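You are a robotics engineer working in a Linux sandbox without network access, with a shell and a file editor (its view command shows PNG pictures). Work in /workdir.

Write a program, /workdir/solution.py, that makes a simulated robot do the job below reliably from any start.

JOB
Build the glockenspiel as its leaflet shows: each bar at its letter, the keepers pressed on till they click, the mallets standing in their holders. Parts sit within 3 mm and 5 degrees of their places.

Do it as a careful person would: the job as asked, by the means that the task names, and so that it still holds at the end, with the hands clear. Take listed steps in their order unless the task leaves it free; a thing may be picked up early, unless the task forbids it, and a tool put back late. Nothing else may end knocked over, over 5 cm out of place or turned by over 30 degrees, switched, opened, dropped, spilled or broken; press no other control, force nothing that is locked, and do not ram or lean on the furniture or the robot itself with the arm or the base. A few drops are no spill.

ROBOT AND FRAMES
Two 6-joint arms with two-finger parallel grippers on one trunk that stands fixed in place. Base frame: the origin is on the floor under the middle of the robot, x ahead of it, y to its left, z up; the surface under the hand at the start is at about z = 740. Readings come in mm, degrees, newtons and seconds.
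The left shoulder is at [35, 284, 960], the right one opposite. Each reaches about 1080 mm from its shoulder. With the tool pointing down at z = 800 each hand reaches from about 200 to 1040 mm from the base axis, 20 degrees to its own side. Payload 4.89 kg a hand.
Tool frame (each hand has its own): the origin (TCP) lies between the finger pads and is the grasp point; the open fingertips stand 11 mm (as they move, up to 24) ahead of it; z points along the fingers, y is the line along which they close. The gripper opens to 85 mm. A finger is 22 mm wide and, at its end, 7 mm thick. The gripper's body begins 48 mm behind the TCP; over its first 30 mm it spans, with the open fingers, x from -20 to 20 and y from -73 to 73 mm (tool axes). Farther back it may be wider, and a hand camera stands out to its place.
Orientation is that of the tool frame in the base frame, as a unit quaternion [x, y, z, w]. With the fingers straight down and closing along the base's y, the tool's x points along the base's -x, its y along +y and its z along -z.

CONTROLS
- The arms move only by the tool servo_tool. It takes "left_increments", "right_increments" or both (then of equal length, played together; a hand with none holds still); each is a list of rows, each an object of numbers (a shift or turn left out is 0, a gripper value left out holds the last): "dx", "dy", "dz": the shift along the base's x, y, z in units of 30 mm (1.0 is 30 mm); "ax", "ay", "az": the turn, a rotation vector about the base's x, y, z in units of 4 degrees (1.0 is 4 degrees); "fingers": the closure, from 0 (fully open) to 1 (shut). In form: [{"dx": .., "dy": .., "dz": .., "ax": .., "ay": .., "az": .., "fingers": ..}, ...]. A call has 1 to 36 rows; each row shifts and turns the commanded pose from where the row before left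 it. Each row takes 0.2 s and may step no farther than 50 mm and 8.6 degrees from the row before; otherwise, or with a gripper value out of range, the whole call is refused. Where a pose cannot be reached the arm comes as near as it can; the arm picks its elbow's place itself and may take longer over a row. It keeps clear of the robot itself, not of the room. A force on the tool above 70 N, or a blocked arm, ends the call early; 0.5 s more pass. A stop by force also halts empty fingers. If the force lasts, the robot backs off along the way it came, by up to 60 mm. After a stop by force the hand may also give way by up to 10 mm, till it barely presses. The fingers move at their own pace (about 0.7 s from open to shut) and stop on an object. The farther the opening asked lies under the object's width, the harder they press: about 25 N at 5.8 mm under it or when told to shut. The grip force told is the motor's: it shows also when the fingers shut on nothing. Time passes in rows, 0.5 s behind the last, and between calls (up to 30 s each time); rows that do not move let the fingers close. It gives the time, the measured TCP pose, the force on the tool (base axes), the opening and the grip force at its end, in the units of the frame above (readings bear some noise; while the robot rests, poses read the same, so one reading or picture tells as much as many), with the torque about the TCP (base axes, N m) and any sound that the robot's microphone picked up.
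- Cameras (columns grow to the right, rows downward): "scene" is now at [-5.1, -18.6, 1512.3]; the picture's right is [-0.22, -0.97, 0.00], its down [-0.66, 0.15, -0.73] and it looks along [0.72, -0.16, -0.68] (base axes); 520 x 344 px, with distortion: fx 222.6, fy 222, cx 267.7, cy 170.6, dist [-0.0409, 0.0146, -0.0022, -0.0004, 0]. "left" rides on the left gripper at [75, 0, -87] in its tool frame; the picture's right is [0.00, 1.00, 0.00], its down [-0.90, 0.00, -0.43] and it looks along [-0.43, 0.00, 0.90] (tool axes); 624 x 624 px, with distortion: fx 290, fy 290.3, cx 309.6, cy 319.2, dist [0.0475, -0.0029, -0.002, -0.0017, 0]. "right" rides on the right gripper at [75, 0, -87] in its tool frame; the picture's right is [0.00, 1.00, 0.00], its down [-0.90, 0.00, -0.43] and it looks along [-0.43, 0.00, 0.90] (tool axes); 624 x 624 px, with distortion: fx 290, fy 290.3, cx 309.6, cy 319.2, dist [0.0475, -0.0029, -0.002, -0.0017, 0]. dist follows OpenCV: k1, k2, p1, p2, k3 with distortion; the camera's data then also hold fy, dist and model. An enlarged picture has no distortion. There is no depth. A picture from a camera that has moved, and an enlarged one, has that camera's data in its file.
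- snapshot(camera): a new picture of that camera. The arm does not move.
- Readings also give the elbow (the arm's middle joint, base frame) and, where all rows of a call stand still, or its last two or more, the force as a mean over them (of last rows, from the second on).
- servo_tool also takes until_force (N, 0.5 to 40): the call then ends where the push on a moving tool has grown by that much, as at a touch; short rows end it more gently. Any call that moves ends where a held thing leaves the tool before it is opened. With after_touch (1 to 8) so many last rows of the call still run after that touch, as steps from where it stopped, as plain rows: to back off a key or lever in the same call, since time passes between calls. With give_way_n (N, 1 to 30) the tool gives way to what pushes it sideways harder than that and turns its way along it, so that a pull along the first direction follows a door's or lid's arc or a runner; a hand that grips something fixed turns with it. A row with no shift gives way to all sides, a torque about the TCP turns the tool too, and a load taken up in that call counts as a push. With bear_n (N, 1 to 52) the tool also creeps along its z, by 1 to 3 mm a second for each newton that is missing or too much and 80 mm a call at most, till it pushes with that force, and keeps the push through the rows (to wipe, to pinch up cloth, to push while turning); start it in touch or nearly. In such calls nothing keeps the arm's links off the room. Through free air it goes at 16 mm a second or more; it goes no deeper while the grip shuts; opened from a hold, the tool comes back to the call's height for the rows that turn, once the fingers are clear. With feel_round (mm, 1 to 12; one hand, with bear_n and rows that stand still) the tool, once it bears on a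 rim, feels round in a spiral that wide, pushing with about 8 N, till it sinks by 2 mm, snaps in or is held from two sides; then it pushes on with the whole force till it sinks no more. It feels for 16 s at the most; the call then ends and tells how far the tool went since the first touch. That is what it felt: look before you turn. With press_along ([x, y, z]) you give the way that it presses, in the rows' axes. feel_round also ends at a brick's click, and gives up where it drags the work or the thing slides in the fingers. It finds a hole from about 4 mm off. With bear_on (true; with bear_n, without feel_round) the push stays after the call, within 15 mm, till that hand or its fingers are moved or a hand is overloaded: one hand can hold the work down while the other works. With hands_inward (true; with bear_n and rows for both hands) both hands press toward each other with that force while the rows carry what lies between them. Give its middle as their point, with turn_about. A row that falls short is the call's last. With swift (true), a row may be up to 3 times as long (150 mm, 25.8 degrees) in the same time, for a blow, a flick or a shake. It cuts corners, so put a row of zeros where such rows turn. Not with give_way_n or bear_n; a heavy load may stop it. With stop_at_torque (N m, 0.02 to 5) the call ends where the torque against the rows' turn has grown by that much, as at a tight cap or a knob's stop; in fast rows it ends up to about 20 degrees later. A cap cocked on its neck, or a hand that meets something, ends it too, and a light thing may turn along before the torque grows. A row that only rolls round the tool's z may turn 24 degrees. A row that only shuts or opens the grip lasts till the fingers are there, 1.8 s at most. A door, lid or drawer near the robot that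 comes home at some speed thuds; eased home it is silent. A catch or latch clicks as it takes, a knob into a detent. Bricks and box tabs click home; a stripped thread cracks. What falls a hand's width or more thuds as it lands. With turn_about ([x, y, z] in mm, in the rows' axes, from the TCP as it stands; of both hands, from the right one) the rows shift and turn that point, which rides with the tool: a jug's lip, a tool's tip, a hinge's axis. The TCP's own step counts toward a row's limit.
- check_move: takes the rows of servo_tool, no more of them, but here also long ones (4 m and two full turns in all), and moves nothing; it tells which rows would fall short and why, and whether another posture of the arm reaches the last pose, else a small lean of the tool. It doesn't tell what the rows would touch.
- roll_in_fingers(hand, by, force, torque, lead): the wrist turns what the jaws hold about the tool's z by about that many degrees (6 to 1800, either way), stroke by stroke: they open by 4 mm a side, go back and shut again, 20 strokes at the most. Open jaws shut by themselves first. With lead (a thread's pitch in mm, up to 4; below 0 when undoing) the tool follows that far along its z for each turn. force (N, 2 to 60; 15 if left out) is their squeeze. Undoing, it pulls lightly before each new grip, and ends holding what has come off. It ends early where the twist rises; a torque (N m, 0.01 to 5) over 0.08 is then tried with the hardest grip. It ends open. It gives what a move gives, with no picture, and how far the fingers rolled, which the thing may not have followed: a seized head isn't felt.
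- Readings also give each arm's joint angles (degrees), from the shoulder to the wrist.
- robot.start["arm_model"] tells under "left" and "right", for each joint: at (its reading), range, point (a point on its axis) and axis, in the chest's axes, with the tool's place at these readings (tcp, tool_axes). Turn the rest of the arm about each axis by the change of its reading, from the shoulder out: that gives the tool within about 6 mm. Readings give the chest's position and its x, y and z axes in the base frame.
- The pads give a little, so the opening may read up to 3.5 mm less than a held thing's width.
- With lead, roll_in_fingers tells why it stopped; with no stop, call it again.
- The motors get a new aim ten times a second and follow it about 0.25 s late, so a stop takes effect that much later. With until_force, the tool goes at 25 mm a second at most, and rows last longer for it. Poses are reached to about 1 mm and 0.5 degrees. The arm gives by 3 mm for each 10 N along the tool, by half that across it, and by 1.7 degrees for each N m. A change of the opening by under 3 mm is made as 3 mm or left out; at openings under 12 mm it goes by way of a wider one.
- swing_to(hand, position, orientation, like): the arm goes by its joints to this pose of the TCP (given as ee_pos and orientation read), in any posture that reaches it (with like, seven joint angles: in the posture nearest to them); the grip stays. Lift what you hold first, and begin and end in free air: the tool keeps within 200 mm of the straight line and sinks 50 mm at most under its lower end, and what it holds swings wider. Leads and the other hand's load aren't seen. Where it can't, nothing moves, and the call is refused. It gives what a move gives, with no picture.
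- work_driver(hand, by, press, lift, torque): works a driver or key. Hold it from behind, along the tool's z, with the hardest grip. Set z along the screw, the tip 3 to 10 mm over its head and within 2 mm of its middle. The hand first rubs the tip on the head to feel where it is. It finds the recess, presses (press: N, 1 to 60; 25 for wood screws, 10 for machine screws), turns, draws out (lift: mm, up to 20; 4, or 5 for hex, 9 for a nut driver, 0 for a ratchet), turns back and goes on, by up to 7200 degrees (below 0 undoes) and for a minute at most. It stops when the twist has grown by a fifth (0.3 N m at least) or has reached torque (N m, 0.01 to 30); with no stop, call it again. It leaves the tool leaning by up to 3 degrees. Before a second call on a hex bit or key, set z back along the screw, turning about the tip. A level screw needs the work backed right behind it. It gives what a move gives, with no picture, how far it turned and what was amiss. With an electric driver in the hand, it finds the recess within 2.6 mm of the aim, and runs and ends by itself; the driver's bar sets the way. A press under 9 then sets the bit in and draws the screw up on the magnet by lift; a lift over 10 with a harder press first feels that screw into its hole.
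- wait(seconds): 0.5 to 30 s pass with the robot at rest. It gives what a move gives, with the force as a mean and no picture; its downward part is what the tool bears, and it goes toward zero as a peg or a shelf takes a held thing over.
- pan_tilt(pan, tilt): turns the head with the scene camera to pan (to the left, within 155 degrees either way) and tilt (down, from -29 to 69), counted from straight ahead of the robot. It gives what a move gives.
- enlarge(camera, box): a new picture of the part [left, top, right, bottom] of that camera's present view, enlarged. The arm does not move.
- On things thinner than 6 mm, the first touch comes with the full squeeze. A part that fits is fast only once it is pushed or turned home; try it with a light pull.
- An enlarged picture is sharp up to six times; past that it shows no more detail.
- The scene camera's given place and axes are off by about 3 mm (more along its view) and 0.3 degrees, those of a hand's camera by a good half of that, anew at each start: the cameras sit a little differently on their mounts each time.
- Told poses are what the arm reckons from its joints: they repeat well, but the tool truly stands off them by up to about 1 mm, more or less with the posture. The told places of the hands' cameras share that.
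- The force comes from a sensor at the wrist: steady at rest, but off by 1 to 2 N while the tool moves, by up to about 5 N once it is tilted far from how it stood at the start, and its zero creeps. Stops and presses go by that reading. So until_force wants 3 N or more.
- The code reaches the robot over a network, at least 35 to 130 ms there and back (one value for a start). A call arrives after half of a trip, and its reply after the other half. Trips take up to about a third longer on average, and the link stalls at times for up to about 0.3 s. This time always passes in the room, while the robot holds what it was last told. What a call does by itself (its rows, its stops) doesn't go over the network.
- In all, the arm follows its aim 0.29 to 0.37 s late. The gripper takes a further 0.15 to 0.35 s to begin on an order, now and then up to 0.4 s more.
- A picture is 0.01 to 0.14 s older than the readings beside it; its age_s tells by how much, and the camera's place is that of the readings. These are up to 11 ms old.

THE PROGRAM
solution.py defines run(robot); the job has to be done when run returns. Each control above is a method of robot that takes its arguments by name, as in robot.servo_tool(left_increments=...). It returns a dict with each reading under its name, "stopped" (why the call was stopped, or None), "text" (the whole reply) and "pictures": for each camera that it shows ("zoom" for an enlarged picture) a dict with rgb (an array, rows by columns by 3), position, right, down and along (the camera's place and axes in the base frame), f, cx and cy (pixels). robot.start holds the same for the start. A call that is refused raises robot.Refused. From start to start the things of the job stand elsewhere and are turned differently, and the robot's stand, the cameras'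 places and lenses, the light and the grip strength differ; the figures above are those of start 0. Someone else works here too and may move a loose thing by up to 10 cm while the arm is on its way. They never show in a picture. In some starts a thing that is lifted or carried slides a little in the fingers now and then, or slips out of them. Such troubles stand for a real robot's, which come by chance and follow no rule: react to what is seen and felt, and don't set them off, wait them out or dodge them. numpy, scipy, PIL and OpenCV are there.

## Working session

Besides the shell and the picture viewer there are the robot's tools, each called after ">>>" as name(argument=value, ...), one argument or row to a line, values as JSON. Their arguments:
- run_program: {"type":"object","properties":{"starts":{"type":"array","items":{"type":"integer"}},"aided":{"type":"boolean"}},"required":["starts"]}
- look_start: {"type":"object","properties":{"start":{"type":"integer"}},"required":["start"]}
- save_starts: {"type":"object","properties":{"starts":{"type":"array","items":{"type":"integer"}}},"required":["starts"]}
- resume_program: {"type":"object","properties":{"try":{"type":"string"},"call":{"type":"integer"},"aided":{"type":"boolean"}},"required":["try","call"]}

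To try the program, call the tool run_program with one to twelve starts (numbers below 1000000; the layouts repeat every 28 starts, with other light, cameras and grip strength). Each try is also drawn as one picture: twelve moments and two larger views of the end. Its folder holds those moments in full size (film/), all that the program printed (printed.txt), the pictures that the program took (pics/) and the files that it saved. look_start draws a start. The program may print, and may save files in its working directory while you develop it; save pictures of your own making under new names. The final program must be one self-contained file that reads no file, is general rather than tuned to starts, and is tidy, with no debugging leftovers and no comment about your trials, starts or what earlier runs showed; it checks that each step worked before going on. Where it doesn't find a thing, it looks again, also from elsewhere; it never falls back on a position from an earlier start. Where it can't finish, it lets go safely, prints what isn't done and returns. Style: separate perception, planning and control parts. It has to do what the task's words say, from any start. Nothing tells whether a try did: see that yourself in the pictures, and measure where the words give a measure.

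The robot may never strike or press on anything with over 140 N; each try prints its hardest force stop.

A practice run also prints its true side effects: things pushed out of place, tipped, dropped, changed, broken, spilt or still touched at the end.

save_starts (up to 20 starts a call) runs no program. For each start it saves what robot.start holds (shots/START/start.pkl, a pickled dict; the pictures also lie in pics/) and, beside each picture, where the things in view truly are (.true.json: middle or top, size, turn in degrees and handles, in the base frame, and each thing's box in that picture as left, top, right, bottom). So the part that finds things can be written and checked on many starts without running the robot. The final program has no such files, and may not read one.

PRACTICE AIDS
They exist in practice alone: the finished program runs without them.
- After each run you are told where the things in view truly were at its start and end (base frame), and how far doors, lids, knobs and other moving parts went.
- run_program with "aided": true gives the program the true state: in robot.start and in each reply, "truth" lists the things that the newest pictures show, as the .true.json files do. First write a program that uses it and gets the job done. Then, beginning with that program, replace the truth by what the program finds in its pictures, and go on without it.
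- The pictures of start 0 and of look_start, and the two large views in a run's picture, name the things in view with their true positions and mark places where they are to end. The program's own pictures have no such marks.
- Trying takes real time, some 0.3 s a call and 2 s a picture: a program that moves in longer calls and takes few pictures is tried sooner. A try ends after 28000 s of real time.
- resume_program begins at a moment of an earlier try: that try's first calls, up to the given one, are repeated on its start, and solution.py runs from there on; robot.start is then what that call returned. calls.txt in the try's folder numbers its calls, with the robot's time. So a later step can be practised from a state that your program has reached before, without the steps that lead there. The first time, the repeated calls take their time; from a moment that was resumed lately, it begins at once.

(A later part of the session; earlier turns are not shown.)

>>> resume_program(
  try="049_start109",
  call=469,
  aided=true,
)

```text
start 109: the program ran to its end; ended at 1915 s after 583 calls; force stops 0; side effects: none; picture: runs/067_start109/film.png
truly, at the start (base frame, mm): felt strip middle [763.0, -214.0, 753.0], turned -90.0 degrees; mallet middle [652.0, -193.0, 761.0], turned 0.0 degrees; felt strip middle [726.0, -214.0, 753.0], turned -90.0 degrees; mallet middle [687.0, -225.0, 761.0], turned 180.0 degrees; low c note bar middle [829.0, 73.0, 758.0], turned 0.0 degrees; d note bar middle [886.0, -501.0, 758.0], turned 0.0 degrees; e note bar middle [943.0, 73.0, 758.0], turned 0.0 degrees; f note bar middle [772.0, -501.0, 758.0], turned 0.0 degrees; g note bar middle [772.0, 73.0, 758.0], turned 0.0 degrees; a note bar middle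 [943.0, -501.0, 758.0], turned 0.0 degrees; b note bar middle [886.0, 73.0, 758.0], turned 0.0 degrees; high c note bar middle [829.0, -501.0, 758.0], turned 0.0 degrees; rubber keeper middle [689.0, -75.0, 755.0], turned 27.0 degrees; rubber keeper middle [721.0, -413.0, 755.0], turned -55.0 degrees; rubber keeper middle [668.0, 44.0, 755.0], turned -90.0 degrees; rubber keeper middle [668.0, -472.0, 755.0], turned -90.0 degrees
truly, at the end (base frame, mm): felt strip middle [941.0, -196.0, 785.0], turned -93.0 degrees; mallet middle [731.0, -238.0, 756.0], turned -179.0 degrees; felt strip middle [842.0, -196.0, 785.0], turned -87.0 degrees; mallet middle [687.0, -225.0, 761.0], turned 180.0 degrees; low c note bar middle [891.0, -61.0, 792.0], turned -90.0 degrees; d note bar middle [892.0, -99.0, 792.0], turned 90.0 degrees; e note bar middle [892.0, -137.0, 792.0], turned -90.0 degrees; f note bar middle [891.0, -175.0, 792.0], turned 90.0 degrees; g note bar middle [891.0, -213.0, 792.0], turned 90.0 degrees; a note bar middle [890.0, -251.0, 792.0], turned 90.0 degrees; b note bar middle [891.0, -289.0, 792.0], turned -90.0 degrees; high c note bar middle [891.0, -328.0, 792.0], turned 90.0 degrees; rubber keeper middle [935.0, -62.0, 802.0], turned 158.0 degrees
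far mallet: it does not go in
far mallet: it does not go in
far mallet: it does not go in
far mallet: it does not go in
far mallet: it does not go in
far mallet: it does not go in
far mallet: it does not go in
far mallet: it does not go in
far mallet: it does not go in
Not finished: the far mallet could not be put in.
Not put in: far mallet.
Not put in: near mallet.
```

>>> resume_program(
  try="049_start110",
  call=501,
  aided=true,
)

```text
start 110: the program ran to its end; ended at 1794 s after 469 calls; force stops 0; side effects: none; picture: runs/068_start110/film.png
truly, at the start (base frame, mm): felt strip middle [813.0, -164.0, 753.0], turned -90.0 degrees; mallet middle [702.0, -143.0, 761.0], turned 0.0 degrees; felt strip middle [776.0, -164.0, 753.0], turned -90.0 degrees; mallet middle [737.0, -175.0, 761.0], turned 180.0 degrees; low c note bar middle [879.0, 123.0, 758.0], turned 0.0 degrees; d note bar middle [936.0, -451.0, 758.0], turned 0.0 degrees; e note bar middle [993.0, 123.0, 758.0], turned 0.0 degrees; f note bar middle [822.0, -451.0, 758.0], turned 0.0 degrees; g note bar middle [822.0, 123.0, 758.0], turned 0.0 degrees; a note bar middle [993.0, -451.0, 758.0], turned 0.0 degrees; b note bar middle [936.0, 123.0, 758.0], turned 0.0 degrees; high c note bar middle [879.0, -451.0, 758.0], turned 0.0 degrees; rubber keeper middle [737.0, -10.0, 755.0], turned 66.0 degrees; rubber keeper middle [758.0, -379.0, 755.0], turned -90.0 degrees; rubber keeper middle [718.0, 94.0, 755.0], turned -90.0 degrees; rubber keeper middle [705.0, -442.0, 755.0], turned 176.0 degrees
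truly, at the end (base frame, mm): felt strip middle [892.0, -145.0, 785.0], turned -87.0 degrees; mallet middle [781.0, -189.0, 756.0], turned 173.0 degrees; felt strip middle [991.0, -146.0, 785.0], turned -93.0 degrees; mallet middle [737.0, -175.0, 761.0], turned 180.0 degrees; low c note bar middle [941.0, -12.0, 792.0], turned 90.0 degrees; d note bar middle [941.0, -50.0, 792.0], turned 90.0 degrees; e note bar middle [941.0, -88.0, 792.0], turned 90.0 degrees; f note bar middle [941.0, -126.0, 792.0], turned 90.0 degrees; g note bar middle [941.0, -165.0, 792.0], turned -90.0 degrees; a note bar middle [940.0, -202.0, 792.0], turned 90.0 degrees; b note bar middle [941.0, -240.0, 792.0], turned -90.0 degrees; high c note bar middle [941.0, -278.0, 792.0], turned 90.0 degrees; rubber keeper middle [983.0, -50.0, 802.0], turned 82.0 degrees; rubber keeper middle [981.0, -88.0, 802.0], turned -75.0 degrees; rubber keeper middle [985.0, -12.0, 802.0], turned 129.0 degrees
far mallet: the frame's letters do not show
far mallet: it does not go in
far mallet: it does not go in
far mallet: it does not go in
far mallet: it does not go in
far mallet: it does not go in
far mallet: it does not go in
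Not finished: the far mallet could not be put in.
Not put in: far mallet.
Not put in: near mallet.
```

>>> resume_program(
  try="049_start111",
  call=460,
  aided=true,
)

```text
start 111: the program ran to its end; ended at 2068 s after 635 calls; force stops 0; side effects: none; picture: runs/069_start111/film.png
truly, at the start (base frame, mm): felt strip middle [763.0, -264.0, 753.0], turned -90.0 degrees; mallet middle [652.0, -243.0, 761.0], turned 0.0 degrees; felt strip middle [726.0, -264.0, 753.0], turned -90.0 degrees; mallet middle [687.0, -275.0, 761.0], turned 180.0 degrees; low c note bar middle [829.0, 23.0, 758.0], turned 0.0 degrees; d note bar middle [886.0, -551.0, 758.0], turned 0.0 degrees; e note bar middle [943.0, 23.0, 758.0], turned 0.0 degrees; f note bar middle [772.0, -551.0, 758.0], turned 0.0 degrees; g note bar middle [772.0, 23.0, 758.0], turned 0.0 degrees; a note bar middle [943.0, -551.0, 758.0], turned 0.0 degrees; b note bar middle [886.0, 23.0, 758.0], turned 0.0 degrees; high c note bar middle [829.0, -551.0, 758.0], turned 0.0 degrees; rubber keeper middle [739.0, -47.0, 755.0], turned -70.0 degrees; rubber keeper middle [730.0, -463.0, 755.0], turned -168.0 degrees; rubber keeper middle [668.0, -6.0, 755.0], turned -90.0 degrees; rubber keeper middle [652.0, -487.0, 755.0], turned -57.0 degrees
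truly, at the end (base frame, mm): felt strip middle [940.0, -244.0, 785.0], turned -93.0 degrees; mallet middle [731.0, -291.0, 756.0], turned 173.0 degrees; felt strip middle [842.0, -245.0, 785.0], turned -87.0 degrees; mallet middle [687.0, -275.0, 761.0], turned 180.0 degrees; low c note bar middle [891.0, -111.0, 792.0], turned -90.0 degrees; d note bar middle [890.0, -150.0, 792.0], turned 90.0 degrees; e note bar middle [890.0, -187.0, 792.0], turned -90.0 degrees; f note bar middle [892.0, -226.0, 792.0], turned -90.0 degrees; g note bar middle [891.0, -263.0, 792.0], turned -90.0 degrees; a note bar middle [891.0, -301.0, 792.0], turned -90.0 degrees; b note bar middle [891.0, -340.0, 792.0], turned -90.0 degrees; high c note bar middle [891.0, -378.0, 792.0], turned -90.0 degrees
far mallet: it does not go in
far mallet: it does not go in
far mallet: it does not go in
far mallet: it does not go in
far mallet: it does not go in
far mallet: it does not go in
far mallet: it does not go in
far mallet: it does not go in
far mallet: it does not go in
far mallet: it does not go in
Not finished: the far mallet could not be put in.
Not put in: far mallet.
Not put in: near mallet.
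```

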